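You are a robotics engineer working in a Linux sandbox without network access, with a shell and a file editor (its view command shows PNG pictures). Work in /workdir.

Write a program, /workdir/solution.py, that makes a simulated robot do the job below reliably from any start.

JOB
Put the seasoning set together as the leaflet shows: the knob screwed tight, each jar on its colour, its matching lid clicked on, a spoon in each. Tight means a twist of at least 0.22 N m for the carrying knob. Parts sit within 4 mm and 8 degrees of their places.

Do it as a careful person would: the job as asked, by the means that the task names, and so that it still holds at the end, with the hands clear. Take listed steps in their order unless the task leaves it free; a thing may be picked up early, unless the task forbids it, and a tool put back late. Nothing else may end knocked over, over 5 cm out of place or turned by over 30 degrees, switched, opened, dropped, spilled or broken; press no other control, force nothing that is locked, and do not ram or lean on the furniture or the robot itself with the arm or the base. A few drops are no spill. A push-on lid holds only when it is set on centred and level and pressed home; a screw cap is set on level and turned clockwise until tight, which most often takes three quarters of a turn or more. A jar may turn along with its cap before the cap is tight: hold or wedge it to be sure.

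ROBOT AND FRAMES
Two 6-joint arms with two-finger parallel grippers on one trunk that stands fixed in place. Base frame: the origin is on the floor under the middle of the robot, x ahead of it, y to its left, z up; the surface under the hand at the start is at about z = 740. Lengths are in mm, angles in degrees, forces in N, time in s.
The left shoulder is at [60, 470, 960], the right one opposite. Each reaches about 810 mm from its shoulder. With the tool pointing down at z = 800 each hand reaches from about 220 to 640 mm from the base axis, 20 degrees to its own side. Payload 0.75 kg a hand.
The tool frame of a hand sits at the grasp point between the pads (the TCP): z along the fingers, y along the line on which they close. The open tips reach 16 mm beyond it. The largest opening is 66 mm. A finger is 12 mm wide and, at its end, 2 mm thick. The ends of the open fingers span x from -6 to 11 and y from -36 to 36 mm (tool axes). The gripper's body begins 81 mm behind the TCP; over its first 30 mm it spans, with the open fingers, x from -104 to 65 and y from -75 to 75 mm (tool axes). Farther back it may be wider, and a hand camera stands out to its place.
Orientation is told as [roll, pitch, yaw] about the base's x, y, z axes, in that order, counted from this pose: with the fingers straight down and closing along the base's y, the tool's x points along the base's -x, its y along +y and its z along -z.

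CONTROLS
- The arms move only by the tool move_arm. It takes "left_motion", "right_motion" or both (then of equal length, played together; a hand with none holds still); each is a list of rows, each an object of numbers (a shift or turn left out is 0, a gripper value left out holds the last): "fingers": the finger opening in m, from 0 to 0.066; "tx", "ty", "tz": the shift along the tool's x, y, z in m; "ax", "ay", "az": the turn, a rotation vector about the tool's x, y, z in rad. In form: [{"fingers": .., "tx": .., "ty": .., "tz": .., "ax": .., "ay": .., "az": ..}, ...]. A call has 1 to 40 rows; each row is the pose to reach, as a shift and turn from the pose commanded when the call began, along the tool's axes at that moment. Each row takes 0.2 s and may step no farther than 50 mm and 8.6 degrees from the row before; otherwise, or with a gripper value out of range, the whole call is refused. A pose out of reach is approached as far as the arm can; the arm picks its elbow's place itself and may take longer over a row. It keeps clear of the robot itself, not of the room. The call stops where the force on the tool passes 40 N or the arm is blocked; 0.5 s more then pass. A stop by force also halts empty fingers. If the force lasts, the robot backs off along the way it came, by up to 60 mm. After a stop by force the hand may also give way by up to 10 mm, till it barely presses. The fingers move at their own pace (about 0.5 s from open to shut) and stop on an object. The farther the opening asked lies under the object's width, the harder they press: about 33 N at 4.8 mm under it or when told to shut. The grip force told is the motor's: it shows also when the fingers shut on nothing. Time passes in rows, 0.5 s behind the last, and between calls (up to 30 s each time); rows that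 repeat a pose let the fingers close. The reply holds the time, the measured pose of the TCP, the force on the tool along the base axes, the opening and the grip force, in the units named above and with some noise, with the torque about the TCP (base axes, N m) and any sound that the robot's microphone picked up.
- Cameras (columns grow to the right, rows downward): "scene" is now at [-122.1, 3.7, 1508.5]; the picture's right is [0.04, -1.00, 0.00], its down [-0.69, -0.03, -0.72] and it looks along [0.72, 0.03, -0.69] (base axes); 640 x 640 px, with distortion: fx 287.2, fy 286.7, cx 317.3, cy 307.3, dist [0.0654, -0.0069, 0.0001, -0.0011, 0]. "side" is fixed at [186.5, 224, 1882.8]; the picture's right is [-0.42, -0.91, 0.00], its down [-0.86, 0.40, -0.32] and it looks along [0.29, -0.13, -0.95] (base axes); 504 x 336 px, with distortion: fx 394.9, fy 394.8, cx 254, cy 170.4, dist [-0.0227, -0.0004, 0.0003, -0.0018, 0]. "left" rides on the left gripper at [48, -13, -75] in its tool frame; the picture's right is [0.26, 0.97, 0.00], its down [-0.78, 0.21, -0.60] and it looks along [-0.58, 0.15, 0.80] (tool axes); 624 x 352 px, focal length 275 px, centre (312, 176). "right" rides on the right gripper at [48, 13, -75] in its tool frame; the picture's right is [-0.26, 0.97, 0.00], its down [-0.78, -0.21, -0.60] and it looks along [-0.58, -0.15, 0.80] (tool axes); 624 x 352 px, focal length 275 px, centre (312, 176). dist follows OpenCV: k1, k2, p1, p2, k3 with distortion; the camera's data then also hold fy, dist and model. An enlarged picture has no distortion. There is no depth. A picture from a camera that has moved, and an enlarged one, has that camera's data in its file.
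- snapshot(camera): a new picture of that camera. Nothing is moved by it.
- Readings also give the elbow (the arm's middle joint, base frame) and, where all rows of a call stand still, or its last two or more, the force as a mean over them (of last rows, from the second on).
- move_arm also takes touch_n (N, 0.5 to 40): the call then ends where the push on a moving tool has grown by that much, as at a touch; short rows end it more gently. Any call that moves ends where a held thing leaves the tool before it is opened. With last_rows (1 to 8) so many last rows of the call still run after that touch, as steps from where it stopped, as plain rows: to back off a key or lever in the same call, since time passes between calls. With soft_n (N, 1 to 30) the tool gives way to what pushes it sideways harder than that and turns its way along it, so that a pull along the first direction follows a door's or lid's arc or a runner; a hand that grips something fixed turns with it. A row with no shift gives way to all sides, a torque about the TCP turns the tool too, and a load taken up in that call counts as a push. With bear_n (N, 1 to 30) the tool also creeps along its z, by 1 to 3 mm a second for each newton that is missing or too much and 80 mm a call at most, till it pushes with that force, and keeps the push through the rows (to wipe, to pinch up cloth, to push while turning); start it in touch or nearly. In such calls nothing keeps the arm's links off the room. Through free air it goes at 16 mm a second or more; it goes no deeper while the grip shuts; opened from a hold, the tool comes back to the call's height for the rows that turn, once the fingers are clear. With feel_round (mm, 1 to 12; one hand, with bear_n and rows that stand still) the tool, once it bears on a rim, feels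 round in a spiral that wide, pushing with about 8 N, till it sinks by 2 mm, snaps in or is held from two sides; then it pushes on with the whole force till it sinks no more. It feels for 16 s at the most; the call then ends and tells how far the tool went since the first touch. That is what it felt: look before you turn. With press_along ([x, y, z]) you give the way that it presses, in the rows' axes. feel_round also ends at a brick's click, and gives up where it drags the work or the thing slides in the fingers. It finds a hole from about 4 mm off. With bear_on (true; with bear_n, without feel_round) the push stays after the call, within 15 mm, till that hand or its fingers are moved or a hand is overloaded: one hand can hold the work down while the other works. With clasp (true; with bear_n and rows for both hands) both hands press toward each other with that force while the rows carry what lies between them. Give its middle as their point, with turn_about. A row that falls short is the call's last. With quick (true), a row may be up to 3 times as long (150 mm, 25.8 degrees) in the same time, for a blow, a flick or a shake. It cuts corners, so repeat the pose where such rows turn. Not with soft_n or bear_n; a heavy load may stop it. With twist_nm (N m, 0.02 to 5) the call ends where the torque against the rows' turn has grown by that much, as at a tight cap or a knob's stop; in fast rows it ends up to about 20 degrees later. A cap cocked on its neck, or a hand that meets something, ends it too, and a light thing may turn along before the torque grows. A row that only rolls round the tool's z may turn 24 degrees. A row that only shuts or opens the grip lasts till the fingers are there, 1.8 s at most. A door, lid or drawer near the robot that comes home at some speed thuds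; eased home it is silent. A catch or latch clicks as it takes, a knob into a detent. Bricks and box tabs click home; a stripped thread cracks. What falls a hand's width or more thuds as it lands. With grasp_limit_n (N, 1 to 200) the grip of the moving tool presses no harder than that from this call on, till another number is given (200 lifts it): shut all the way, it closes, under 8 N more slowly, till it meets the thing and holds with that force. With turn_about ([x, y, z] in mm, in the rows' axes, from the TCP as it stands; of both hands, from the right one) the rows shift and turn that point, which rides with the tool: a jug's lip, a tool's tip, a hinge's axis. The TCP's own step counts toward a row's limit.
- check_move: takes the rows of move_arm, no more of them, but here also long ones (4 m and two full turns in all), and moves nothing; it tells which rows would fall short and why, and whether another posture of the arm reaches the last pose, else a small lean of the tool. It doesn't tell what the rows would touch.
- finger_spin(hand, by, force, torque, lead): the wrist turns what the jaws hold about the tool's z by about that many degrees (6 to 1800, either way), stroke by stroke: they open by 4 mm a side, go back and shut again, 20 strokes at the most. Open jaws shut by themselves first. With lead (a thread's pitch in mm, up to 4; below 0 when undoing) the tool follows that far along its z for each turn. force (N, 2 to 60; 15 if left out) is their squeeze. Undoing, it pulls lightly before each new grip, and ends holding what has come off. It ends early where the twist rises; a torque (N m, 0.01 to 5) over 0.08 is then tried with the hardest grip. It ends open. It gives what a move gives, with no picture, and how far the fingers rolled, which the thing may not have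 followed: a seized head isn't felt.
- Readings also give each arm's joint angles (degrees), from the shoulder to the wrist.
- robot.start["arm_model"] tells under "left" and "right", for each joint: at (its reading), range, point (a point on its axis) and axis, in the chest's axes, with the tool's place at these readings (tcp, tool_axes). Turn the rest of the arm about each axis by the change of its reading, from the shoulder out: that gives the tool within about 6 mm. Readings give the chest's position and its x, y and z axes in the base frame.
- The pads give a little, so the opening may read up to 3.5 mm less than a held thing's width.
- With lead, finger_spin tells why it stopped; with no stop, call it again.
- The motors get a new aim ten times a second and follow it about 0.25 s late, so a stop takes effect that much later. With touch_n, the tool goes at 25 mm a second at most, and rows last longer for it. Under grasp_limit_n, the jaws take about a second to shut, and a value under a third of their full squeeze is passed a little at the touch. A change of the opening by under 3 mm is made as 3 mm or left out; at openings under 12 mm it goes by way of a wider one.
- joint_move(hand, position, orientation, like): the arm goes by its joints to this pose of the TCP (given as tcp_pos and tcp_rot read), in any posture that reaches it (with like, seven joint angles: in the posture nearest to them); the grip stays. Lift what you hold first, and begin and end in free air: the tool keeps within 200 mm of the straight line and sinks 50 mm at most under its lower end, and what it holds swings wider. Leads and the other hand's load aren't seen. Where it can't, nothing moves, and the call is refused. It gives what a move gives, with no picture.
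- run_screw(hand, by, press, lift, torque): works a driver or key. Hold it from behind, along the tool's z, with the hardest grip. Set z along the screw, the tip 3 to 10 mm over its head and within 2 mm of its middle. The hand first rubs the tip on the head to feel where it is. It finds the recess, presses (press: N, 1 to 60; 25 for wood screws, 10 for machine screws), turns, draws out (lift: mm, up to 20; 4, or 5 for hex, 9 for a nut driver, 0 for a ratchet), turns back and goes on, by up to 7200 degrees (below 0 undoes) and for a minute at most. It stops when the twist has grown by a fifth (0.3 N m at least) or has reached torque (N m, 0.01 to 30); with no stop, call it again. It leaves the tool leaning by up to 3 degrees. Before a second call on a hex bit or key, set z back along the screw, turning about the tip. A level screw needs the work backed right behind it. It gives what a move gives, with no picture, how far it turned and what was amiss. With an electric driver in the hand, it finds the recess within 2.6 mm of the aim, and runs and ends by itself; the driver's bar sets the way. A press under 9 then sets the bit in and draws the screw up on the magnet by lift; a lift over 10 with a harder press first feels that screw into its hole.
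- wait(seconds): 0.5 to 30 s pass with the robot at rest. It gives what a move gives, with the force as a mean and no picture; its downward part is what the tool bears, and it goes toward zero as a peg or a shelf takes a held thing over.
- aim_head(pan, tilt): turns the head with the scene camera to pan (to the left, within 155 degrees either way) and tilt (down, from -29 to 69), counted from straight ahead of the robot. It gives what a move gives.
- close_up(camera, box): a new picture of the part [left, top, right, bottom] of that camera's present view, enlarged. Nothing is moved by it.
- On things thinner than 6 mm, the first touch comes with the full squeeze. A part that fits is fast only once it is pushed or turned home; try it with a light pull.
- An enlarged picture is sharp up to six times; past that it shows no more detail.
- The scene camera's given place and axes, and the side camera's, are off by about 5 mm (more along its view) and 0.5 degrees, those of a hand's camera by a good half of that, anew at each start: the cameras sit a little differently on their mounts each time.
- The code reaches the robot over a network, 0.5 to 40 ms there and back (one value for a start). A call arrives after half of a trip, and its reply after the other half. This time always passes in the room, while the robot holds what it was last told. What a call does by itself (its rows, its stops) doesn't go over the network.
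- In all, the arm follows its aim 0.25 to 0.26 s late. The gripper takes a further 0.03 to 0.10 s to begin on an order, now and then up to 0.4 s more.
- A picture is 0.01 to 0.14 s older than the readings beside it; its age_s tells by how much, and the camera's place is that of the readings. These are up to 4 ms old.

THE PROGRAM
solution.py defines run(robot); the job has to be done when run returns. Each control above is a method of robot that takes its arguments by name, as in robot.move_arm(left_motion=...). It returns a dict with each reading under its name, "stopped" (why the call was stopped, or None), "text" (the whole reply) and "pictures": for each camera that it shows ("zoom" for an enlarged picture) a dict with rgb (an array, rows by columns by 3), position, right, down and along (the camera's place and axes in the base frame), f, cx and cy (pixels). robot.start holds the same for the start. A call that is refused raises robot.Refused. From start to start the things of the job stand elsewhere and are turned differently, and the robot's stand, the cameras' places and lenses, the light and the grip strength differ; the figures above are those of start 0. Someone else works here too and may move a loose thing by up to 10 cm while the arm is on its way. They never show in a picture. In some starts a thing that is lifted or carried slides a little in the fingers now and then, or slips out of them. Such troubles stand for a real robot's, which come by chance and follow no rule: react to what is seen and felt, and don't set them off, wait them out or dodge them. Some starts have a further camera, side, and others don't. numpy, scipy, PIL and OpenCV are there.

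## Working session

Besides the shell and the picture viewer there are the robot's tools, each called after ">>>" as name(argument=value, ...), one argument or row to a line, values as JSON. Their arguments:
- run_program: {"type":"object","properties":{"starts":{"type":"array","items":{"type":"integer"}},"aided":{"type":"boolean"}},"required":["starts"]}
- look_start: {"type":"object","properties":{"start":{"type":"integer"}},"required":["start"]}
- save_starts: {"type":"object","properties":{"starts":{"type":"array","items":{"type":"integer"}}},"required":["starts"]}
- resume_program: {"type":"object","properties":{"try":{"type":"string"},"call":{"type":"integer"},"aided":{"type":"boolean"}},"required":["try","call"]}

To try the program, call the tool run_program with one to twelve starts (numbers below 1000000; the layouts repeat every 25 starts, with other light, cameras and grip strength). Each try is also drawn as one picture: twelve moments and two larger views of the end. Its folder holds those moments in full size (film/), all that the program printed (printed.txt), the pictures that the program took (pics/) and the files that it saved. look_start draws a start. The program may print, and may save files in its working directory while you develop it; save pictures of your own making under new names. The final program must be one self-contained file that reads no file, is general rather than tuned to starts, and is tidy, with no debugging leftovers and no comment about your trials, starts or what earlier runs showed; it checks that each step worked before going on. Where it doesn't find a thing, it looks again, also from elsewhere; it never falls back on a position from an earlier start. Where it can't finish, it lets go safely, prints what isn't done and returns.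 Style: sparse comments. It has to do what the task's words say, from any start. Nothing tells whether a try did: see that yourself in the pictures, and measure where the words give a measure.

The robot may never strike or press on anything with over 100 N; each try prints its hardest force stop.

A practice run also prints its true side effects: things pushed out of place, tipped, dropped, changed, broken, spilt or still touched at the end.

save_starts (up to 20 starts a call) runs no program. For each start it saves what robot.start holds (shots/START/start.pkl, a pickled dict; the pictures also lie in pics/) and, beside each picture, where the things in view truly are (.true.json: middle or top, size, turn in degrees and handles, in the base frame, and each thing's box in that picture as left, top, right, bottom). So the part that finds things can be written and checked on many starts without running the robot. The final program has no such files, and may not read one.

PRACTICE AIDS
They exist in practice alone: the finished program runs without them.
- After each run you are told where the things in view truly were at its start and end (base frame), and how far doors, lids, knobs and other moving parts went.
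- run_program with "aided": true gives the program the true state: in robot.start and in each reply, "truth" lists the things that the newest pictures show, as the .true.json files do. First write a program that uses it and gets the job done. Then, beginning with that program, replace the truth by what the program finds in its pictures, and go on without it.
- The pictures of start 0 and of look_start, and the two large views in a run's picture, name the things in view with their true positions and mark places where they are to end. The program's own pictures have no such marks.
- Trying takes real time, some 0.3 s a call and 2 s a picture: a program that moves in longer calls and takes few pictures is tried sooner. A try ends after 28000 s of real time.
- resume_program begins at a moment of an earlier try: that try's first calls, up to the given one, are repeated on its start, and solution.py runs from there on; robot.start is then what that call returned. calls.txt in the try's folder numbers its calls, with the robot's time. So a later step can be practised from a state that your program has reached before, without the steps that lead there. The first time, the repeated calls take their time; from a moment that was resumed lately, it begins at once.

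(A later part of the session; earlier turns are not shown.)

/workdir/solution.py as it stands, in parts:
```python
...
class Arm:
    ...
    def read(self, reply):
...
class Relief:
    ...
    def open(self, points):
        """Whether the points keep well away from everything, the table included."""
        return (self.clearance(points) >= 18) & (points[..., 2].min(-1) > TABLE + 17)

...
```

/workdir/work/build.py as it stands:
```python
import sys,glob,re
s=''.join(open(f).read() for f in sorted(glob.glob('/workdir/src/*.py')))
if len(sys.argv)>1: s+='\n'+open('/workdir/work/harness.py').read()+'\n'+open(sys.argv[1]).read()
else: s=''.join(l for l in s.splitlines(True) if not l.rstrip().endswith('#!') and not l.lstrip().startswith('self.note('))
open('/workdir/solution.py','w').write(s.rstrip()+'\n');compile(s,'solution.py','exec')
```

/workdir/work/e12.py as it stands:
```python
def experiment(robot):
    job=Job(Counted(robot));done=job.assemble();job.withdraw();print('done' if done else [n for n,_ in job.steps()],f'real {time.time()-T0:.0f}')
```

```bash
cd /workdir && python3 work/build.py work/e12.py && python3 -c "import ast;ast.parse(open('solution.py').read())" && cat work/harness.py
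```

```text
# ---- development harness
import sys, os, pickle, time, traceback, json
np.set_printoptions(precision=2, suppress=True, linewidth=200)
class Counted:
    def __init__(s, robot, n=0): s._r=robot; s.n=n; s.last=robot.start; s.truth=robot.start.get('truth'); s.secs=0
    def __getattr__(s, k):
        v=getattr(s._r,k)
        if k in('start','Refused') or not callable(v): return v
        def f(**a):
            s.n+=1; t=time.time()
            try: r=v(**a)
            finally: s.secs+=time.time()-t
            if 'left_tcp_pos' in r: s.last=r
            if k=='snapshot' and s.n<3: log(k,list(r))
            if r.get('truth') is not None: s.truth=r['truth']
            if r.get('stopped'):
                log(f'[{s.n}] STOP',r['stopped'])
                if 'torque grew' not in r['stopped']: print(f'[{s.n}] STOP',r['stopped'][:90])
            if r.get('heard'):
                log(f'[{s.n}] SOUND',r['heard'])
                if r['heard']!='snap': print(f'[{s.n}] SOUND',r['heard'])
            return r
        return f
MOVES=[]
_send=Arm.send
def send_(self,aims,width=None,**o):
    stop=_send(self,aims,width,**o);r=self.robot.last
    if stop and not r['stopped']: print('SHORT',self.robot.n,self.side,self.q.round(),(self.aim_for(self.q)-aims[-1])[:3,3].round(),r['text'][:r['text'].find('t: ')][:200]);log('SHORT',self.robot.n)
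    if norm((self.aim_for(self.q)-aims[-1])[:3,3])>25 and not r['stopped']: print('FAR',self.robot.n,self.side,(self.aim_for(self.q)-aims[-1])[:3,3].round(),self.q.round(),r['text'][:r['text'].find('t: ')][:200])
    MOVES.append(dict(n=self.robot.n,side=self.side,goal=self.goal.copy(),q=self.q.copy(),way=self.way.copy(),bias=self.bias.copy(),rows=len(aims),F=r[self.side+'_ft_force'],M=r[self.side+'_ft_torque'],w=self.width,held=self.held and self.held.kind,t=r['t'],miss=self.tool.T[:3,3]-self.fk(self.goal)[:3,3]))
    return stop
Arm.send=send_
QUIET=set()
def note_(self,tag,view,outlines,*extra):
    n=self.robot.n;sup=[]
    if view is not None:
        im=np.ascontiguousarray(view.rgb[...,::-1])
        for o in outlines:
            if o.view is not view: continue
            o.place(); sup.append(round(o.support(),2))
            for p in o.uv[::2]:
                q=p*16
                if np.abs(q).max()<1e6: cv2.circle(im,(int(q[0]),int(q[1])),12,(0,255,0),-1,cv2.LINE_AA,4)
        cv2.putText(im,f'{n} {tag}',(5,im.shape[0]-8),0,.7,(0,0,255),2)
        note_.k=getattr(note_,'k',0)+1
        if im.shape[1]<1000: cv2.imwrite(f'n{n:04d}_{note_.k%10}.jpg',im)
    tr=[t for t in self.robot.truth or [] if 'base' in t['name']]
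    if tr:
        now=np.r_[tr[0]['centre'][:2],tr[0]['yaw']]
        if np.abs(now-getattr(note_,'stand',0)).max()>1.5: note_.stand=now;log('   true stand',now,'est',self.stand.pos[:2].round(1))
    log(f'[{n}]',tag,*sup,*[np.round(e/[1,1,1,DEG,DEG,DEG],1) if isinstance(e,np.ndarray) and e.shape==(6,) else e for e in extra])
def log(*a):
    with open('log.txt','a') as f: print(*a,file=f)
Eyes.note=note_
def _named():
    d={('g',k):v for k,v in globals().items() if isinstance(v,(type,Shape)) or k=='TRUNK'}
    d.update({('s',k):v for k,v in SHAPES.items()});d.update({('f',k):v for k,v in FINGERS.items()});return d
def checkpoint(job,tag):
    ids={id(v):k for k,v in _named().items()};ids[id(job.robot)]=('r',0)
    class P(pickle.Pickler):
        def persistent_id(s,o): return ids.get(id(o))
    with open(f'cp_{tag}.pkl','wb') as f: P(f).dump((job.robot.n,job))
    save_map(job,tag)
    log(f'== {tag} call {job.robot.n} t={job.robot.last["t"]} real={time.time()-T0:.0f} incalls={job.robot.secs:.0f}')
def save_map(job,tag):
    h=job.heights();cl=np.maximum(job.clutter,SURROUNDINGS)
    im=np.dstack([job.surface*110+60*job.reserved,np.clip((h-cl)*1.2+70*(h>cl),0,255),np.clip(cl*.8+50*(cl>0),0,255)]).astype(np.uint8)
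    cv2.imwrite(f'map_{tag}.png',im[::-1,::-1])
def restore(robot,path):
    r=Counted(robot);names=_named();names[('r',0)]=r
    class U(pickle.Unpickler):
        def persistent_load(s,k): return names[tuple(k)]
    r.n,job=U(open(path,'rb')).load()
    for t in job.spoons+list(job.parts.values()): t.__dict__.pop("looks",0);t.__dict__.setdefault("lost_at",None);t.not_at=[x for x in t.__dict__.get("not_at",[]) if len(x)==2];t.__dict__.setdefault('not_at',[]);t.__dict__.setdefault('doubtful',False);t.__dict__.setdefault('place',None)
    job.wanted=();job.__dict__.setdefault('failures',0);job.__dict__.setdefault('random',np.random.default_rng(0))
    job.guard=job.parts['guard']
    for a in job.arms:
        a.clicked=False;a.__dict__.setdefault('unreached',[])
        if robot.start: a.read(robot.start)
    return job
T0=time.time()
def run(robot):
    try: experiment(robot)
    except Exception: print(' <'.join(f'{f.name}:{f.lineno}' for f in traceback.extract_tb(sys.exc_info()[2])[::-1]),repr(sys.exc_info()[1]))
    finally: pickle.dump(MOVES,open('moves.pkl','wb'))
def truth(job,*names):
    job.robot.snapshot(camera='scene')
    print([(t['name'][:8],*map(int,t['centre']),t['yaw'],t.get('tilt')) for t in job.robot.truth if any(n in t['name'] for n in names)])
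def brief(r):
    t=r['text'];return t[:t.find('left_tcp_pos')][:600].replace('\n',' ')

Job.passed=lambda job,name: checkpoint(job,name.replace('spoon in the','spoon').replace(' ','_'))
def failed_(job,m):
    log('** FAILED',repr(m))
    if not isinstance(m,Mishap): print(' <'.join(f'{f.name}:{f.lineno}' for f in traceback.extract_tb(m.__traceback__)[::-1]))
Job.failed=failed_
_recover=Job.recover
def recover_(job):
    log('** recover');recover_.k=getattr(recover_,'k',0)+1;checkpoint(job,f'rec{recover_.k}');print(f'  [{job.robot.n}]',end=' ');_recover(job)
Job.recover=recover_
BASES={0: [511, -15], 1: [535, -47], 2: [524, 28], 3: [470, 38], 4: [480, -90], 5: [563, -3], 6: [386, 18], 7: [541, -167], 8: [534, -43], 9: [629, -101], 10: [547, -180], 11: [508, 53], 12: [567, -78], 13: [529, -70], 14: [504, -57]}
def layout(robot):
    t=[t for t in robot.start['truth'] if 'base' in t['name']][0]['centre']
    return min(BASES,key=lambda s:abs(BASES[s][0]-t[0])+abs(BASES[s][1]-t[1]))
def until(job,name):
    steps=job.steps
    class Done(Exception): pass
    def st():
        r=steps()
        if r[0][0]==name: raise Done
        return r
    job.__class__.steps_=job.__class__.steps
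    Job.steps=lambda self: st()
    try: job.assemble()
    except Done: pass
    finally: Job.steps=Job.steps_
def true_of(job,name):
    job.robot.snapshot(camera='scene')
    return [(*map(round,t['centre']),t['yaw'],t.get('tilt')) for t in job.robot.truth if name in t['name']]
```

>>> run_program(
  starts=[106,85,100,101,103,104],
  aided=true,
)

```text
start 106: the program ran to its end; ended at 1377 s after 834 calls; force stops 0; side effects: none; picture: runs/054_start106/film.png
truly, at the start (base frame, mm): seasoning stand base middle [386.0, 18.0, 815.0], turned -99.0 degrees; short spacer middle [302.0, 465.0, 751.0], turned -164.0 degrees; jar guard middle [434.0, 224.0, 754.0], turned -92.0 degrees; long spacer middle [262.0, -26.0, 775.0], turned -119.0 degrees; red spoon jar middle [563.0, -55.0, 775.0], turned -53.0 degrees; stopper spoon middle [618.0, 374.0, 756.0], turned 32.0 degrees; yellow spoon jar middle [359.0, -125.0, 775.0], turned -168.0 degrees; stopper spoon middle [400.0, 481.0, 755.0], turned -115.0 degrees; green spoon jar middle [210.0, -210.0, 775.0], turned -173.0 degrees; stopper spoon middle [578.0, 267.0, 756.0], turned -161.0 degrees; blue spoon jar middle [422.0, -259.0, 775.0], turned -114.0 degrees; stopper spoon middle [489.0, 466.0, 756.0], turned 81.0 degrees; carrying knob middle [510.0, -130.0, 756.0], turned 150.0 degrees; red jar lid middle [307.0, -264.0, 747.0], turned -65.0 degrees; yellow jar lid middle [394.0, -354.0, 747.0], turned -2.0 degrees; green jar lid middle [295.0, -383.0, 747.0], turned -95.0 degrees
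truly, at the end (base frame, mm): seasoning stand base middle [377.0, -103.0, 815.0], turned -130.0 degrees; short spacer middle [377.0, -103.0, 769.0], turned 118.0 degrees; jar guard middle [377.0, -103.0, 794.0], turned 139.0 degrees; long spacer middle [377.0, -103.0, 843.0], turned -138.0 degrees; red spoon jar middle [373.0, -41.0, 788.0], turned -115.0 degrees; stopper spoon middle [382.0, -163.0, 813.0], turned 19.0 degrees; yellow spoon jar middle [317.0, -108.0, 788.0], turned -179.0 degrees; stopper spoon middle [372.0, -42.0, 813.0], turned 31.0 degrees; green spoon jar middle [382.0, -163.0, 788.0], turned 51.0 degrees; stopper spoon middle [437.0, -97.0, 813.0], turned -53.0 degrees; blue spoon jar middle [437.0, -97.0, 788.0], turned 12.0 degrees; stopper spoon middle [317.0, -109.0, 813.0], turned 16.0 degrees; carrying knob middle [377.0, -103.0, 894.0], turned 129.0 degrees; red jar lid middle [373.0, -41.0, 821.0], turned -142.0 degrees; yellow jar lid middle [317.0, -108.0, 821.0], turned 101.0 degrees; green jar lid middle [382.0, -163.0, 821.0], turned 112.0 degrees
Trouble with short spacer: the short spacer is not where it was.
  [155] Trouble with spoon in the green jar: the spoon cannot be put down as it is held.
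  [717] done real 1443

start 85: the program ran to its end; ended at 1247 s after 767 calls; force stops 0; side effects: none; picture: runs/054_start85/film.png
truly, at the start (base frame, mm): seasoning stand base middle [547.0, -180.0, 815.0], turned 175.0 degrees; short spacer middle [361.0, 280.0, 751.0], turned 54.0 degrees; jar guard middle [470.0, 128.0, 754.0], turned -90.0 degrees; long spacer middle [411.0, -139.0, 775.0], turned 100.0 degrees; red spoon jar middle [507.0, -350.0, 775.0], turned -21.0 degrees; stopper spoon middle [349.0, 214.0, 756.0], turned -48.0 degrees; yellow spoon jar middle [379.0, -212.0, 775.0], turned 148.0 degrees; stopper spoon middle [338.0, 115.0, 755.0], turned 145.0 degrees; green spoon jar middle [308.0, -317.0, 775.0], turned 34.0 degrees; stopper spoon middle [593.0, 334.0, 755.0], turned 108.0 degrees; blue spoon jar middle [601.0, -417.0, 775.0], turned 155.0 degrees; stopper spoon middle [635.0, 47.0, 756.0], turned 177.0 degrees; carrying knob middle [368.0, -51.0, 756.0], turned 2.0 degrees; red jar lid middle [290.0, -478.0, 747.0], turned -85.0 degrees; yellow jar lid middle [680.0, -337.0, 747.0], turned -174.0 degrees; green jar lid middle [493.0, -430.0, 747.0], turned 81.0 degrees
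truly, at the end (base frame, mm): seasoning stand base middle [383.0, -110.0, 815.0], turned -133.0 degrees; short spacer middle [383.0, -109.0, 769.0], turned 26.0 degrees; jar guard middle [383.0, -109.0, 794.0], turned -133.0 degrees; long spacer middle [383.0, -110.0, 843.0], turned 115.0 degrees; red spoon jar middle [382.0, -49.0, 788.0], turned -94.0 degrees; stopper spoon middle [382.0, -49.0, 813.0], turned -1.0 degrees; yellow spoon jar middle [323.0, -112.0, 788.0], turned 132.0 degrees; stopper spoon middle [322.0, -112.0, 813.0], turned -83.0 degrees; green spoon jar middle [387.0, -170.0, 788.0], turned 81.0 degrees; stopper spoon middle [387.0, -170.0, 813.0], turned 80.0 degrees; blue spoon jar middle [444.0, -108.0, 788.0], turned -61.0 degrees; stopper spoon middle [444.0, -108.0, 813.0], turned -83.0 degrees; carrying knob middle [383.0, -110.0, 894.0], turned -54.0 degrees; red jar lid middle [382.0, -49.0, 821.0], turned 65.0 degrees; yellow jar lid middle [323.0, -112.0, 821.0], turned 97.0 degrees; green jar lid middle [387.0, -170.0, 821.0], turned 35.0 degrees
done real 1337

start 100: the program ran to its end; ended at 2263 s after 1302 calls; force stops 0; side effects: none; picture: runs/054_start100/film.png
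truly, at the start (base frame, mm): seasoning stand base middle [511.0, -15.0, 815.0], turned -89.0 degrees; short spacer middle [308.0, -146.0, 751.0], turned -127.0 degrees; jar guard middle [517.0, 187.0, 754.0], turned -4.0 degrees; long spacer middle [343.0, -76.0, 775.0], turned 94.0 degrees; red spoon jar middle [432.0, -365.0, 775.0], turned 132.0 degrees; stopper spoon middle [563.0, 540.0, 755.0], turned -12.0 degrees; yellow spoon jar middle [343.0, 2.0, 775.0], turned 177.0 degrees; stopper spoon middle [420.0, 459.0, 756.0], turned 104.0 degrees; green spoon jar middle [683.0, -83.0, 775.0], turned -24.0 degrees; stopper spoon middle [633.0, 348.0, 756.0], turned -24.0 degrees; blue spoon jar middle [622.0, -203.0, 775.0], turned -167.0 degrees; stopper spoon middle [675.0, 294.0, 755.0], turned -111.0 degrees; carrying knob middle [375.0, 78.0, 756.0], turned -19.0 degrees; red jar lid middle [525.0, -178.0, 747.0], turned 104.0 degrees; yellow jar lid middle [331.0, -388.0, 747.0], turned -106.0 degrees; green jar lid middle [637.0, -342.0, 747.0], turned 119.0 degrees
truly, at the end (base frame, mm): seasoning stand base middle [398.0, -110.0, 815.0], turned -90.0 degrees; short spacer middle [398.0, -110.0, 769.0], turned -135.0 degrees; jar guard middle [398.0, -109.0, 794.0], turned -91.0 degrees; long spacer middle [398.0, -110.0, 843.0], turned 77.0 degrees; red spoon jar middle [356.0, -67.0, 788.0], turned -22.0 degrees; stopper spoon middle [563.0, 540.0, 755.0], turned -12.0 degrees; yellow spoon jar middle [354.0, -151.0, 788.0], turned 165.0 degrees; stopper spoon middle [355.0, -67.0, 813.0], turned 94.0 degrees; green spoon jar middle [440.0, -152.0, 788.0], turned -46.0 degrees; stopper spoon middle [440.0, -152.0, 813.0], turned -147.0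 degrees; blue spoon jar middle [440.0, -67.0, 788.0], turned 6.0 degrees; stopper spoon middle [354.0, -151.0, 813.0], turned -21.0 degrees; carrying knob middle [398.0, -110.0, 894.0], turned -65.0 degrees; red jar lid middle [356.0, -67.0, 821.0], turned -180.0 degrees; yellow jar lid middle [354.0, -151.0, 821.0], turned 44.0 degrees; green jar lid middle [440.0, -152.0, 821.0], turned -167.0 degrees
[428] STOP stopped in row 8 (right hand): the held thing left the tool; the commanded pose is now the
[428] SOUND thud
Trouble with red jar: the right arm did not get through: stopped in row 8 (right hand): the held thing left the tool; the commanded pose is now the measured one.
  [429] Trouble with spoon in the yellow jar: there is no good way to take the spoon.
  [808] Trouble with spoon in the blue jar: the spoon is nowhere to be seen.
  [978] Trouble with spoon in the blue jar: the spoon is not where it seemed to be.
  [991] Trouble with spoon in the blue jar: the spoon is not where it seemed to be.
  [1012] Trouble with spoon in the blue jar: the spoon is not where it seemed to be.
  [1041] Trouble with spoon in the blue jar: the spoon is not where it seemed to be.
  [1078] Trouble with spoon in the blue jar: the spoon is not where it seemed to be.
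  [1115] Trouble with spoon in the blue jar: the spoon is not where it seemed to be.
  [1158] Trouble with spoon in the blue jar: the spoon is not where it seemed to be.
  [1203] Trouble with spoon in the blue jar: the spoon is not where it seemed to be.
  [1250] Trouble with spoon in the blue jar: the spoon is not where it seemed to be.
['spoon in the blue jar'] real 2275

start 101: the program ran to its end; ended at 1866 s after 1121 calls; force stops 0; side effects: none; picture: runs/054_start101/film.png
truly, at the start (base frame, mm): seasoning stand base middle [535.0, -48.0, 815.0], turned 21.0 degrees; short spacer middle [395.0, 107.0, 751.0], turned 85.0 degrees; jar guard middle [535.0, 181.0, 754.0], turned 86.0 degrees; long spacer middle [652.0, 329.0, 775.0], turned 82.0 degrees; red spoon jar middle [587.0, -206.0, 775.0], turned -98.0 degrees; stopper spoon middle [366.0, 26.0, 755.0], turned -153.0 degrees; yellow spoon jar middle [334.0, -173.0, 775.0], turned -168.0 degrees; stopper spoon middle [368.0, 199.0, 756.0], turned -20.0 degrees; green spoon jar middle [443.0, -207.0, 775.0], turned 65.0 degrees; stopper spoon middle [518.0, 380.0, 756.0], turned 23.0 degrees; blue spoon jar middle [351.0, -62.0, 775.0], turned 97.0 degrees; stopper spoon middle [413.0, 238.0, 755.0], turned -168.0 degrees; carrying knob middle [300.0, 5.0, 756.0], turned 178.0 degrees; red jar lid middle [382.0, -333.0, 747.0], turned 36.0 degrees; yellow jar lid middle [289.0, -450.0, 747.0], turned 9.0 degrees; green jar lid middle [427.0, -417.0, 747.0], turned 97.0 degrees
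truly, at the end (base frame, mm): seasoning stand base middle [384.0, -119.0, 815.0], turned 41.0 degrees; short spacer middle [384.0, -118.0, 769.0], turned 61.0 degrees; jar guard middle [383.0, -118.0, 794.0], turned 129.0 degrees; long spacer middle [383.0, -118.0, 843.0], turned 2.0 degrees; red spoon jar middle [379.0, -178.0, 788.0], turned -80.0 degrees; stopper spoon middle [323.0, -114.0, 813.0], turned -91.0 degrees; yellow spoon jar middle [445.0, -124.0, 788.0], turned 39.0 degrees; stopper spoon middle [378.0, -177.0, 813.0], turned -17.0 degrees; green spoon jar middle [389.0, -57.0, 788.0], turned -27.0 degrees; stopper spoon middle [445.0, -124.0, 813.0], turned -36.0 degrees; blue spoon jar middle [324.0, -113.0, 788.0], turned 116.0 degrees; stopper spoon middle [389.0, -56.0, 813.0], turned -45.0 degrees; carrying knob middle [384.0, -119.0, 894.0], turned 60.0 degrees; red jar lid middle [379.0, -178.0, 821.0], turned -28.0 degrees; yellow jar lid middle [445.0, -124.0, 821.0], turned -33.0 degrees; green jar lid middle [389.0, -57.0, 821.0], turned 2.0 degrees
[66] STOP stopped in row 11 (right hand): the held thing left the tool; the commanded pose is now th
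Trouble with moving the stand: the right arm did not get through: stopped in row 11 (right hand): the held thing left the tool; the commanded pose is now the measured one.
  [67] Trouble with yellow jar: the yellow jar is not where it seemed to be.
  [415] Trouble with yellow jar: the yellow jar is not where it seemed to be.
  [444] Trouble with yellow jar: the yellow jar is not where it seemed to be.
  [505] Trouble with yellow jar: the yellow jar is nowhere to be seen.
  [562] Trouble with yellow jar: the yellow jar is nowhere to be seen.
  [619] Trouble with yellow jar: the yellow jar is not where it was.
  [692] done real 1875

start 103: the program ran to its end; ended at 1283 s after 778 calls; force stops 0; side effects: none; picture: runs/054_start103/film.png
truly, at the start (base frame, mm): seasoning stand base middle [470.0, 38.0, 815.0], turned -84.0 degrees; short spacer middle [347.0, 465.0, 751.0], turned -56.0 degrees; jar guard middle [462.0, 276.0, 754.0], turned -85.0 degrees; long spacer middle [282.0, 194.0, 783.0], turned 16.0 degrees; red spoon jar middle [429.0, -166.0, 775.0], turned -153.0 degrees; stopper spoon middle [341.0, 272.0, 755.0], turned 120.0 degrees; yellow spoon jar middle [665.0, -281.0, 775.0], turned 39.0 degrees; stopper spoon middle [441.0, 496.0, 756.0], turned -122.0 degrees; green spoon jar middle [288.0, -230.0, 775.0], turned 127.0 degrees; stopper spoon middle [293.0, 383.0, 755.0], turned 0.0 degrees; blue spoon jar middle [624.0, -34.0, 775.0], turned 109.0 degrees; stopper spoon middle [616.0, 262.0, 755.0], turned 165.0 degrees; carrying knob middle [626.0, 136.0, 756.0], turned 15.0 degrees; red jar lid middle [602.0, -122.0, 747.0], turned -65.0 degrees; yellow jar lid middle [332.0, -327.0, 747.0], turned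 -48.0 degrees; green jar lid middle [307.0, 125.0, 747.0], turned -1.0 degrees
truly, at the end (base frame, mm): seasoning stand base middle [395.0, -107.0, 815.0], turned -126.0 degrees; short spacer middle [394.0, -106.0, 769.0], turned 165.0 degrees; jar guard middle [395.0, -107.0, 794.0], turned 143.0 degrees; long spacer middle [394.0, -107.0, 843.0], turned 77.0 degrees; red spoon jar middle [387.0, -46.0, 788.0], turned 102.0 degrees; stopper spoon middle [334.0, -114.0, 813.0], turned -54.0 degrees; yellow spoon jar middle [334.0, -114.0, 788.0], turned 87.0 degrees; stopper spoon middle [403.0, -167.0, 813.0], turned -16.0 degrees; green spoon jar middle [403.0, -167.0, 788.0], turned 156.0 degrees; stopper spoon middle [387.0, -46.0, 813.0], turned 19.0 degrees; blue spoon jar middle [454.0, -99.0, 788.0], turned 136.0 degrees; stopper spoon middle [454.0, -99.0, 813.0], turned -51.0 degrees; carrying knob middle [395.0, -107.0, 894.0], turned -65.0 degrees; red jar lid middle [387.0, -46.0, 821.0], turned -139.0 degrees; yellow jar lid middle [334.0, -114.0, 821.0], turned -25.0 degrees; green jar lid middle [403.0, -167.0, 821.0], turned 52.0 degrees
done real 1380

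start 104: the program ran to its end; ended at 1250 s after 761 calls; force stops 0; side effects: none; picture: runs/054_start104/film.png
truly, at the start (base frame, mm): seasoning stand base middle [480.0, -90.0, 815.0], turned -90.0 degrees; short spacer middle [460.0, 190.0, 751.0], turned 69.0 degrees; jar guard middle [595.0, 115.0, 754.0], turned 165.0 degrees; long spacer middle [337.0, -138.0, 775.0], turned -130.0 degrees; red spoon jar middle [653.0, -273.0, 775.0], turned -83.0 degrees; stopper spoon middle [372.0, 110.0, 755.0], turned 37.0 degrees; yellow spoon jar middle [607.0, -446.0, 775.0], turned -14.0 degrees; stopper spoon middle [432.0, 37.0, 755.0], turned -151.0 degrees; green spoon jar middle [382.0, -500.0, 775.0], turned 92.0 degrees; stopper spoon middle [421.0, 121.0, 756.0], turned -168.0 degrees; blue spoon jar middle [543.0, -268.0, 775.0], turned -23.0 degrees; stopper spoon middle [395.0, 358.0, 755.0], turned -154.0 degrees; carrying knob middle [311.0, 0.0, 756.0], turned -66.0 degrees; red jar lid middle [363.0, -263.0, 747.0], turned 134.0 degrees; yellow jar lid middle [368.0, -375.0, 747.0], turned -135.0 degrees; green jar lid middle [634.0, -145.0, 747.0], turned -116.0 degrees
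truly, at the end (base frame, mm): seasoning stand base middle [388.0, -121.0, 815.0], turned -49.0 degrees; jar guard middle [388.0, -120.0, 794.0], turned 131.0 degrees; long spacer middle [388.0, -120.0, 843.0], turned -142.0 degrees; red spoon jar middle [326.0, -116.0, 788.0], turned -51.0 degrees; stopper spoon middle [383.0, -181.0, 813.0], turned 91.0 degrees; yellow spoon jar middle [383.0, -180.0, 788.0], turned 59.0 degrees; stopper spoon middle [391.0, -60.0, 813.0], turned -45.0 degrees; green spoon jar middle [449.0, -123.0, 788.0], turned -115.0 degrees; stopper spoon middle [449.0, -123.0, 813.0], turned -77.0 degrees; blue spoon jar middle [391.0, -60.0, 788.0], turned -109.0 degrees; stopper spoon middle [327.0, -116.0, 813.0], turned -104.0 degrees; carrying knob middle [388.0, -121.0, 894.0], turned -167.0 degrees; red jar lid middle [326.0, -116.0, 821.0], turned -93.0 degrees; yellow jar lid middle [383.0, -180.0, 821.0], turned -99.0 degrees; green jar lid middle [449.0, -123.0, 821.0], turned -36.0 degrees; blue jar lid middle [391.0, -60.0, 821.0], turned 3.0 degrees
Trouble with red lid: the red lid is not where it was.
  [455] done real 1331
```

```bash
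cd /workdir && cat src/60_eyes.py && cat src/35_search.py
```

```text
# ---------------------------------------------------------------- getting about and keeping track of things

TURNS = np.arange(0, 360, 7.5)


def strain(q, load=0.0):
    """How awkward a posture is. With the elbow nearly straight, friction reads as a large force."""
    return (q[..., 5] / 130) ** 2 + (q[..., 3] / 70) ** 2 + (np.maximum(58 + 50 * load - q[..., 2], 0) / 14) ** 2


class Eyes:
    """Knows where the things and the obstacles are, and moves the hands between them."""

    def __init__(self, robot):
        self.robot = robot
        self.arms = self.left, self.right = Arm(robot, 'left'), Arm(robot, 'right')
        self.left.other, self.right.other = self.right, self.left
        self.things, self.missing, self.wanted, self.head = [], [], (), None
        self.surface, self.clutter = np.zeros(CELLS, np.uint8), np.zeros(CELLS, np.float32)
        self.failures, self.random = 0, np.random.default_rng(0)

    def varied(self, cost):
        """Costs that are shaken more after each failure, so that a new try differs from the last."""
        return cost + min(self.failures, 3) * 1.2 * self.random.random(np.shape(cost))

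    def others(self, thing):
        return [t for t in self.things if t is not thing]

    def holder(self, thing):
        return next((arm for arm in self.arms if arm.tool in thing.chain()), None)

    def heights(self, without=()):
        clouds = [apply(t.world, t.shape.cloud()) for t in self.things if not self.holder(t) and t not in without]
        return np.max([SURROUNDINGS, self.clutter, stamped(np.vstack(clouds + [np.zeros((1, 3))]))], 0)

    def relief(self, without=(), arm=None):
        heights = self.heights(without)
        if arm is not None and not arm.parked:
            heights = np.maximum(heights, grown(stamped(arm.outline(arm.tool.T, arm.width)), 8))
        return Relief(heights)

    def route(self, arm, T, width):
        """The rise, swing and fall that lead to a pose over everything in the way, no higher than needed."""
        relief, ends = self.relief(), np.array([arm.goal, arm.ik(T, 601)])
        poses, routes = arm.fk(ends), []
        for level in [*np.arange(poses[:, 2, 3].min(), 1100, 15), 1100, 1150]:
            rise, fall = ([q] + (arm.straight(q, pose((*P[:2, 3], level), P[:3, :3])) if level > P[2, 3] + 1 else [])
                          for q, P in zip(ends, poses))
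            swing = arm.swing(rise[-1], fall[-1])
            points = arm.outline(arm.fk(np.linspace(rise[-1], fall[-1], len(swing) * (1 if arm.held else 2))), width)
            if relief.open(points).all() or level >= 1100:
                gaps = arm.other.gap(np.concatenate([arm.outline(arm.fk(np.array(rise + fall)), width), points]))
                routes.append((gaps.min() - min(gaps[0], gaps[len(rise)]), gaps.min(), rise[1:], swing, fall[-2::-1]))
                if routes[-1][0] > -3:
                    break
        loss, gap, *parts = max(routes, key=lambda r: r[0])
        if loss < -3 and gap < 15:
            raise Mishap(f'the {arm.other.side} arm is in the way')
        return parts

    def travel(self, arm, T, width=None):
        rise, swing, fall = self.route(arm, T, max(arm.width, width or 0))
        arm.bias = np.zeros(6)
        if not arm.synced or width is not None and abs(width - arm.width) > 2:
            arm.follow(rise)
            rise = []
        if not arm.synced:
            arm.sync()
        arm.follow(rise + swing + fall, width)
        if norm(arm.miss()) > 11 + 20 * arm.load:
            arm.resume()
            raise Mishap(f'the {arm.side} arm did not arrive')

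    def park(self, *arms):
        for arm in sorted(arms, key=lambda a: -a.tool.pos[2]):
            if not arm.parked:
                self.travel(arm, pose((300, 560 * arm.sign, 1040), TOOL_DOWN), None if arm.held else WIDE)
                arm.parked = True

    def viewpoints(self, arm, point, distance, tilts, spins=(0,)):
        """Poses from which the hand camera sees the point clear of the fingers, and their costs."""
        spot = apply(arm.camera.T, distance * unit((0, -0.33, 1)))
        grid = np.array(list(itertools.product(TURNS[::2], tilts, spins)), float)
        R = rot(2, grid[:, 0]) @ rot(1, 180 - grid[:, 1]) @ rot(2, grid[:, 2])
        poses = pose(point - R @ spot, R)
        poses = poses[arm.reaches(poses)]
        poses = poses[self.relief(arm=arm.other).open(arm.outline(poses, WIDE))]
        return poses, strain(arm.ik(poses))

    def overview(self):
        """The whole work area, joined from enlarged pictures of the head camera."""
        self.park(*self.arms)
        if self.head is None:
            self.robot.aim_head(pan=0, tilt=45)
            picture = self.robot.snapshot(camera='scene')['pictures']['scene']
            self.head = Frame(camera_pose(picture))
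            view = View(picture, self.head)
            uv = view.project(list(itertools.product((185, 810), (-590, 620), (TABLE, TABLE + 110))))
            lo, hi, side = np.maximum(uv.min(0), 0), np.minimum(uv.max(0), view.size), round(view.f / 2)
            columns, rows = (np.linspace(a, b - side, int(np.ceil((b - a - 8) / (side - 8)))) for a, b in zip(lo, hi))
            self.tiles = [[int(x), int(y), int(x) + side, int(y) + side] for x in columns for y in rows]
        tiles = [self.robot.close_up(camera='scene', box=box)['pictures']['zoom'] for box in self.tiles]
        return View(mosaic(tiles), self.head, [TRUNK])

    def group(self, thing):
        """The thing and all that it carries."""
        return [t for t in self.things if thing in t.chain()]

    def lose(self, thing):
        for each in self.group(thing):
            each.attach(None)
            if not each.doubtful:
                each.doubtful, each.lost_at, each.not_at = True, each.middle, []
            self.things.remove(each)
            self.missing.append(each)

    def take_stock(self, view, needed=FOUND):
        """Searches the view for all that is missing."""
        absent = set()
        for thing in list(self.missing):
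            last = thing.T
            score = 0 if thing.name in absent else search([view], thing, self.things, self.surface)
            if score > needed - (0.1 + 0.04 * min(self.failures, 2)) * (thing in self.wanted):
                self.missing.remove(thing)
                self.things.append(thing)
                if not thing.doubtful:
                    self.clutter = unexplained(self.clutter, [thing])
                thing.doubtful |= score < SURE or thing.upright == (thing.kind == 'spoon')
                self.note('found ' + thing.name, view, [Outline(view, thing, self.things)], thing.middle.round())
            else:
                thing.T = last
                absent.add(thing.name)

    def track(self, view, thing, reach=120):
        """Follows a large thing, with all that it carries, that may have been pushed; tells how well it then fits."""
        last, results = thing.T, []
        for turn, radius in [(0, 8)] + [(turn, reach) for turn in (0, 9, -9, 18, -18, 27, -27, 36, -36, 45)]:
            thing.T = last @ flat(0, 0, turn, 0)
            for shift in (radius, 4):
                free = {thing: freedom((shift, shift, 0.5), (0.2, 0.2, 3))}
                outlines, _ = fit([(view, self.group(thing), shift)], free, self.things)
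            results.append((support(outlines), thing.T))
            if results[-1][0] > 0.6:
                break
        score, thing.T = max(results, key=lambda r: r[0])
        return score

    def survey(self):
        """Checks from the head that the loose things are where they were, and searches for those that are not."""
        view = self.overview()
        for thing in [t for t in self.things if t.parent is None]:
            last, others = thing.T, self.others(thing)
            if thing.kind in ('stand', 'rack', 'peg board'):
                self.track(view, thing)
            elif thing.pos[2] < TABLE + 50 and view.visible(apply(last, thing.shape.cloud(6.0)), others).mean() > 0.75:
                if refine([view], thing, others) < FOUND - 0.05:
                    thing.T = last
                    self.lose(thing)
        self.take_stock(view)
        return view

    def hunt(self, things, overview, enough=any):
        """Searches with the hand cameras until enough of the things turn up, first where the head cannot see."""
        near = (grown(self.surface, 15) > 0) & (grown(self.heights(), 0) < 30)
        spots = GRID[::10, ::10][near[::10, ::10]] + 12 * UP
        spots = spots[np.all((spots[:, :2] > AREA[0]) & (spots[:, :2] < AREA[1]), 1)]
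        worth = np.where(overview.visible(spots, self.things, -8.0), 0.01, 1.0)
        for thing in things:
            if thing.lost_at is not None:
                worth += 0.3 * (norm((spots - thing.lost_at)[:, :2]) < 110)
        close = norm(spots[:, None] - spots) < 90
        for _ in range(14):
            if enough(thing in self.things for thing in things):
                return
            i = np.argmax((close @ worth) * (worth > 0.3 * worth.max()))
            arm = min(self.arms, key=lambda a: a.radial(spots[i]))
            self.park(arm.other)
            poses, cost = self.viewpoints(arm, spots[i], 260, (0, 15, 30, 45), (-60, 0, 60))
            poses, cost = poses[np.argsort(cost)[:70]], np.sort(cost)[:70]
            seen = [view.visible(spots[close[i]], self.things, -4.0) & view.inside(view.project(spots[close[i]]), 30)
                    for view in map(arm.view_from, poses)]
            if seen:
                best = np.argmax(np.dot(seen, worth[close[i]]) / (1 + 0.05 * cost))
                self.travel(arm, poses[best], WIDE)
                self.take_stock(arm.still(), FOUND + 0.05)
                worth[np.flatnonzero(close[i])[seen[best]]] *= 0.01
            worth[close[i]] *= 0.5

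    def look_at(self, arm, thing, near=np.zeros((0, 4, 4))):
        """Brings the hand's camera to see the thing: from one of the near poses if they do, else from a new side."""
        near = near[arm.reaches(near)]
        near = near[self.relief(arm=arm.other).open(arm.outline(near, WIDE))]
        poses, cost = self.viewpoints(arm, thing.middle, 210, (0, 15, 30, 45, 55), (-60, 0, 60))
        cost += 7 + 3 * poses[:, 2, 2] + 6 * ramp(norm((poses @ arm.camera.T)[:, :3, 3] - arm.camera.pos), 170, 60)
        best = np.argsort(cost)[:40]
        poses, cost = np.concatenate([near, poses[best]]), np.r_[0.1 * np.arange(len(near)), cost[best]]
        if not len(poses):
            raise Mishap(f'the {arm.side} hand cannot get a view of the {thing.name}')
        points = apply(thing.world, thing.shape.cloud(thing.shape.radius / 3))
        seen = [(view.visible(points, self.others(thing), -1.0) & view.inside(view.project(points), 12)).mean()
                for view in map(arm.view_from, poses)]
        cost += 4 * thing.peered_into(apply(poses, arm.mount[:3, 3]))
        self.travel(arm, poses[np.argmin(self.varied(cost) + 14 * ramp(np.array(seen), 0.8, 0))], WIDE)

    def examine(self, thing):
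        """Settles how a thing rests by looking at it closely from two sides."""
        arm, views = min(self.arms, key=lambda a: a.radial(thing.pos)), []
        self.park(arm.other)
        for _ in range(2):
            self.look_at(arm, thing)
            views.append(arm.still())
        if self.failures:
            self.clutter = carve(self.clutter, views, self.things)
        last = thing.T
        score = settle(views, thing, self.others(thing))
        for view in views:  #!
            self.note('examine ' + thing.name, view, [Outline(view, thing, self.things)], round(score, 2), thing.middle.round(), thing.axis.round(2))
        if score < FOUND - 0.03 * min(self.failures, 3):
            thing.T = last
            thing.not_at.append((thing.middle, max(score, 0) / SURE))
            self.lose(thing)
            raise Mishap(f'the {thing.name} is not where it seemed to be')
        thing.doubtful = False

    def locate(self, *things):
        """One of these things, searched for if need be."""
        if not any(thing in self.things for thing in things):
            self.wanted = things
            self.hunt(things, self.survey())
        found = [thing for thing in things if thing in self.things]
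        if not found:
            raise Mishap(f'the {things[0].name} is nowhere to be seen')
        return found

    def calibrate_camera(self, arm):
        """Finds where the camera sits on the hand from the look of the open fingers."""
        picture = self.robot.close_up(camera=arm.side, box=[170, 50, 454, 210])['pictures']['zoom']
        results = []
        for depth in (0, -3.5, 3.5, -7, 7):
            arm.camera.T = arm.mount @ pose((0, 0, depth))
            outlines, _ = fit([(View(picture, arm.camera), list(arm.fingers.values()), 6)],
                              {arm.camera: freedom((2.5, 2.5, 3.5), 0.2)})
            results.append((support(outlines), arm.camera.T))
        arm.camera.T = max(results, key=lambda r: r[0])[1]

    def solve_offsets(self, sightings, overview):
        """Finds the joints' offsets from where the tools were seen to be, and shifts the scene to suit."""
        centre = flat(500, 0)
        prior = np.r_[np.tile((1, 1, 1, 3, 3, 3), 2), 10, 10, 1]

        def shift(x):
            return centre @ flat(*x[12:], 0) @ inv(centre)

        def misfit(x):
            rows = [x / prior]
            for arm, reading, view, whiten in sightings:
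                tool = arm.fk(reading + (x[:6] if arm is self.left else x[6:12]))
                rows.append(whiten @ to_twist(inv(shift(x) @ view.camera.parent.T) @ tool))
            return np.concatenate(rows)

        x = least_squares(misfit, np.zeros(15), loss='soft_l1', f_scale=2).x
        for frame in self.things + [overview.camera] + [s[2].camera.parent for s in sightings]:
            frame.T = shift(x) @ frame.T
        self.left.adjust(x[:6])
        self.right.adjust(x[6:12])

    def calibrate_arms(self, stand, overview):
        """Looks at the things from several postures to learn the joints' offsets; returns the views."""
        sightings = []
        for arm in self.arms:
            self.park(arm.other)
            marks = [t for t in self.things if t.kind in ('lid', 'guard', 'rack')]
            marks.sort(key=lambda t: arm.radial(t.pos))
            poses, first = [], []
            for mark in [stand] + marks[:3 if arm is self.right else 2]:
                found, cost = self.viewpoints(arm, mark.pos + 25 * UP, 270, (0, 15, 30, 45), (-70, 0, 70))
                cost += 3 * (found[:, 2, 3] < TABLE + POST_TOP + 15)
                poses += list(found[np.argsort(cost)][np.sort(cost) < 3])
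                first = first or len(poses)
            q, chosen = arm.ik(np.array(poses)) * (2, 1.5, 1.5, 1, 1, 0.7), [0]
            while len(chosen) < 7:
                chosen.append(np.argmax(norm(q[:first if len(chosen) < 4 else None, None] - q[chosen]).min(1)))
            for k, i in enumerate(chosen[:2] + sorted(chosen[2:], key=lambda i: q[i, 5] * np.sign(-q[chosen[1], 5]))):
                with contextlib.suppress(Mishap):
                    self.travel(arm, poses[i], WIDE)
                view = arm.still()
                tool, bodies = view.camera.parent, [stand] if k < 2 else self.things
                for radius in (50 if k < 2 else 20, 0):
                    outlines, spread = fit([(view, bodies, radius)], {tool: freedom(8, 3)}, self.things)
                self.note('calibrate', view, outlines)
                if support(outlines) > 0.5:
                    whiten = np.linalg.inv(np.linalg.cholesky(2 * spread[tool] + freedom(0.8, 0.2) ** 2))
                    sightings.append((arm, arm.q - arm.offset, view, whiten))
                    self.solve_offsets(sightings, overview)
            if sum(s[0] is arm for s in sightings) < 5:
                raise Mishap(f'the things do not look right from the {arm.side} hand')
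        views = [s[2] for s in sightings]
        free = {self.head: freedom(4, 0.4), **{thing: thing.resting(3) for thing in self.things},
                **{view.camera.parent: freedom(2, 0.5) for view in views}}
        fit([(view, self.things, 0) for view in views + [overview]], free)
        self.solve_offsets(sightings, overview)
        return views


# ---------------------------------------------------------------- finding things

AREA = np.array([[170.0, -590.0], [790.0, 610.0]])
FOUND, SURE = 0.44, 0.6


def shown(views, colour, points, others=(), alike=()):
    """The share of the points that show the colour, of those not behind the others nor before what is alike."""
    found = seen = 0
    for view in views:
        uv, sight = view.project(points), 1
        if others:
            sight = view.visible(points, others, -1.0) & view.visible(view.on_level(uv, TABLE), alike, -1.5)
        found = found + (sample(view.colours[colour], uv) * sight).sum(-1)
        seen = seen + (sample(view.colours['clear'], uv) * sight).sum(-1)
    return found / (seen + 0.15 * points.shape[-2])


def likeness(views, thing, T, others=()):
    """How much more the thing's colours show on it than round it, were it at T."""
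    total = 0
    for colour, shape in thing.looks.items():
        core, halo = (apply(T, points) for points in shape.core_and_halo())
        alike = [o for o in others if colour in o.looks]
        alike += [Frame(o.world, None, SEAT_PATCHES) for o in others if colour in COLOURS and o.kind == 'stand']
        total = total + shown(views, colour, core, others, alike) - 0.7 * shown(views, colour, halo, others, alike)
    return total / len(thing.looks)


def overlap(thing, others):
    """How deep the thing reaches into any of the others; below zero where it touches none."""
    points = apply(thing.world, thing.shape.cloud(max(thing.shape.radius / 8, 2.0)))
    return -min([30.0] + [o.shape.distance(apply(inv(o.world), points)).min() for o in others
                         if norm(o.middle - thing.middle) < o.shape.radius + thing.shape.radius])


def refine(views, thing, others, shift=8.0, turn=None):
    """Fits a thing to the views, resting unless a turn is given; tells how well its edges and colours then agree."""
    points = apply(thing.world, thing.shape.cloud(15.0))
    views = [v for v in views if sample(v.colours['clear'], v.project(points)).any()]
    free = {v.camera.parent: freedom(2.5, 0.1) for v in views[1:]}
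    free[thing] = (thing.unturned(adjoint(pose(thing.shape.middle)) @ freedom(shift, turn)) if turn
                   else thing.resting(shift))
    outlines, _ = fit([(v, [thing], shift) for v in views], free, others)
    faint = 0.75 if thing.kind == 'jar' else 1
    return float(np.sqrt(support(outlines) * max(likeness(views, thing, thing.world, others), 0) / faint))


def candidates(views, thing, stances, spots, step, others):
    """The few poses of the thing, in these stances on these spots, that its colours speak for most."""
    thing.T = stances[0]
    colour, shape = next(iter(thing.looks.items()))
    stances = shifted(stances, -apply(stances, shape.middle) * (1, 1, 0))
    probes = apply(stances[::len(stances) // 3 + 2], shape.core_and_halo()[0][:8])
    spots = spots[np.max([shown(views, colour, points + spots[:, None]) for points in probes], 0) > 0.2]
    poses = shifted(stances[:, None], spots)
    scores, poses = np.concatenate([likeness(views, thing, row) for row in poses]), poses.reshape(-1, 4, 4)
    marks = apply(poses, thing.shape.middle + np.outer((-0.3, 0.3), UP) * thing.shape.hi[2]).reshape(-1, 6)
    rough = []
    for _ in range(60):
        if scores.max(initial=0) < 0.1:
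            break
        i = np.argmax(scores)
        scores[norm(marks - marks[i]) < 4 * step] = 0
        thing.T = poses[i]
        if overlap(thing, others) < 4 + step / 2:
            rough.append((likeness(views, thing, thing.T, others) * thing.odds(), thing.T))
    rough.sort(key=lambda r: -r[0])
    return [T for score, T in rough[:5] if score > max(0.7 * rough[0][0], 0.05)]


def search(views, thing, others, surface):
    """Looks for the thing all over the table; leaves it at the best match and tells how good that is."""
    step = max(3.0, thing.shape.radius / 14)
    spots = np.stack(np.meshgrid(*(np.arange(a, b, step) for a, b in AREA.T), [TABLE]), -1).reshape(-1, 3)
    spots = spots[grown(surface, 12)[cells(spots)] > 0]
    for board in others:
        if board.kind in ('peg board', 'stand', 'guard') and thing.kind not in PERIODS:
            hi = board.shape.boxes[0][1]
            spots[np.all(np.abs(apply(inv(board.world), spots)[:, :2]) < hi[:2], 1), 2] = board.pos[2] + hi[2]
    best = 0.0, thing.T
    for way, stances in enumerate(thing.stances()):
        usual = way == 0 or thing.kind == 'spoon'
        for thing.T in candidates(views, thing, stances, spots, step, others) if usual or best[0] < SURE else ():
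            score = refine(views, thing, others, 1.5 * step) * (1 if usual else 0.85) * thing.odds()
            if score > best[0] and overlap(thing, others) < 5:
                best = score, thing.T
    score, thing.T = best
    return score


def settle(views, thing, others):
    """Finds how a thing near its supposed place stands, lies or leans; tells how good the match is."""
    stable, k = np.concatenate(thing.stances())[:, :3, :3], np.arange(201)
    steps, rim = np.array(list(itertools.product((0, -1, 1), repeat=3))), thing.shape.cloud(6.0)
    tool, last = views[1].camera.parent, views[1].camera.parent.T

    def trial(T):
        thing.T, tool.T = T, last
        for shift in (5, 2):
            score = refine(views, thing, others, shift, 2 * shift)
        inside = overlap(thing, others)
        sunk = max(TABLE - apply(thing.T, rim)[:, 2].min(), inside)
        leaning = np.abs(np.arccos(stable[:, 2, 2]) / DEG - angle_between(thing.axis, UP)).min() > 10
        score -= (0.15 if inside < -6 and thing.kind != 'spoon' else 0.06) if leaning else -0.04 * thing.upright
        return score - 0.02 * max(sunk - 4, 0) - 0.012 * np.clip(-sunk - 5, 0, 10), thing.T

    turns = np.concatenate([stable, rot(2, 137.5 * k) @ rot(1, np.arccos(1 - k / 100) / DEG)])
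    poses, each = pose(thing.middle, turns) @ pose(-thing.shape.middle), np.arange(len(turns))
    results, tool.T = [trial(thing.T)], last
    for size in (16, 12, 8, 6, 4, 2, 2):
        trials, thing.T = shifted(poses[:, None], size * steps), poses[-1]
        sunk = TABLE - apply(poses, rim)[..., 2].min(1, keepdims=True) - size * steps[:, 2]
        scores = likeness(views, thing, trials) - 0.03 * np.maximum(sunk - 2, 0) - 0.001 * np.abs(sunk)
        poses, scores = trials[each, scores.argmax(1)], scores.max(1)
    scores[0] = 1
    for k in range(70):
        if k >= 30 and max(r[0] for r in results) > SURE:
            break
        among = (each < len(stable)) == (k < 18)
        i = np.argmax(np.where(among, scores, -2))
        if scores[i] > -1:
            scores[among & (angle_between(turns[:, :, 2], turns[i, :, 2]) < 22)] = -1
            results.append(trial(poses[i]))
    score, thing.T = max(results, key=lambda r: r[0])
    if thing.axis[2] > 0.98 and thing.pos[2] < TABLE + 4 and thing.kind != 'spoon':
        thing.T = flat(*thing.middle[:2])
    return score
```

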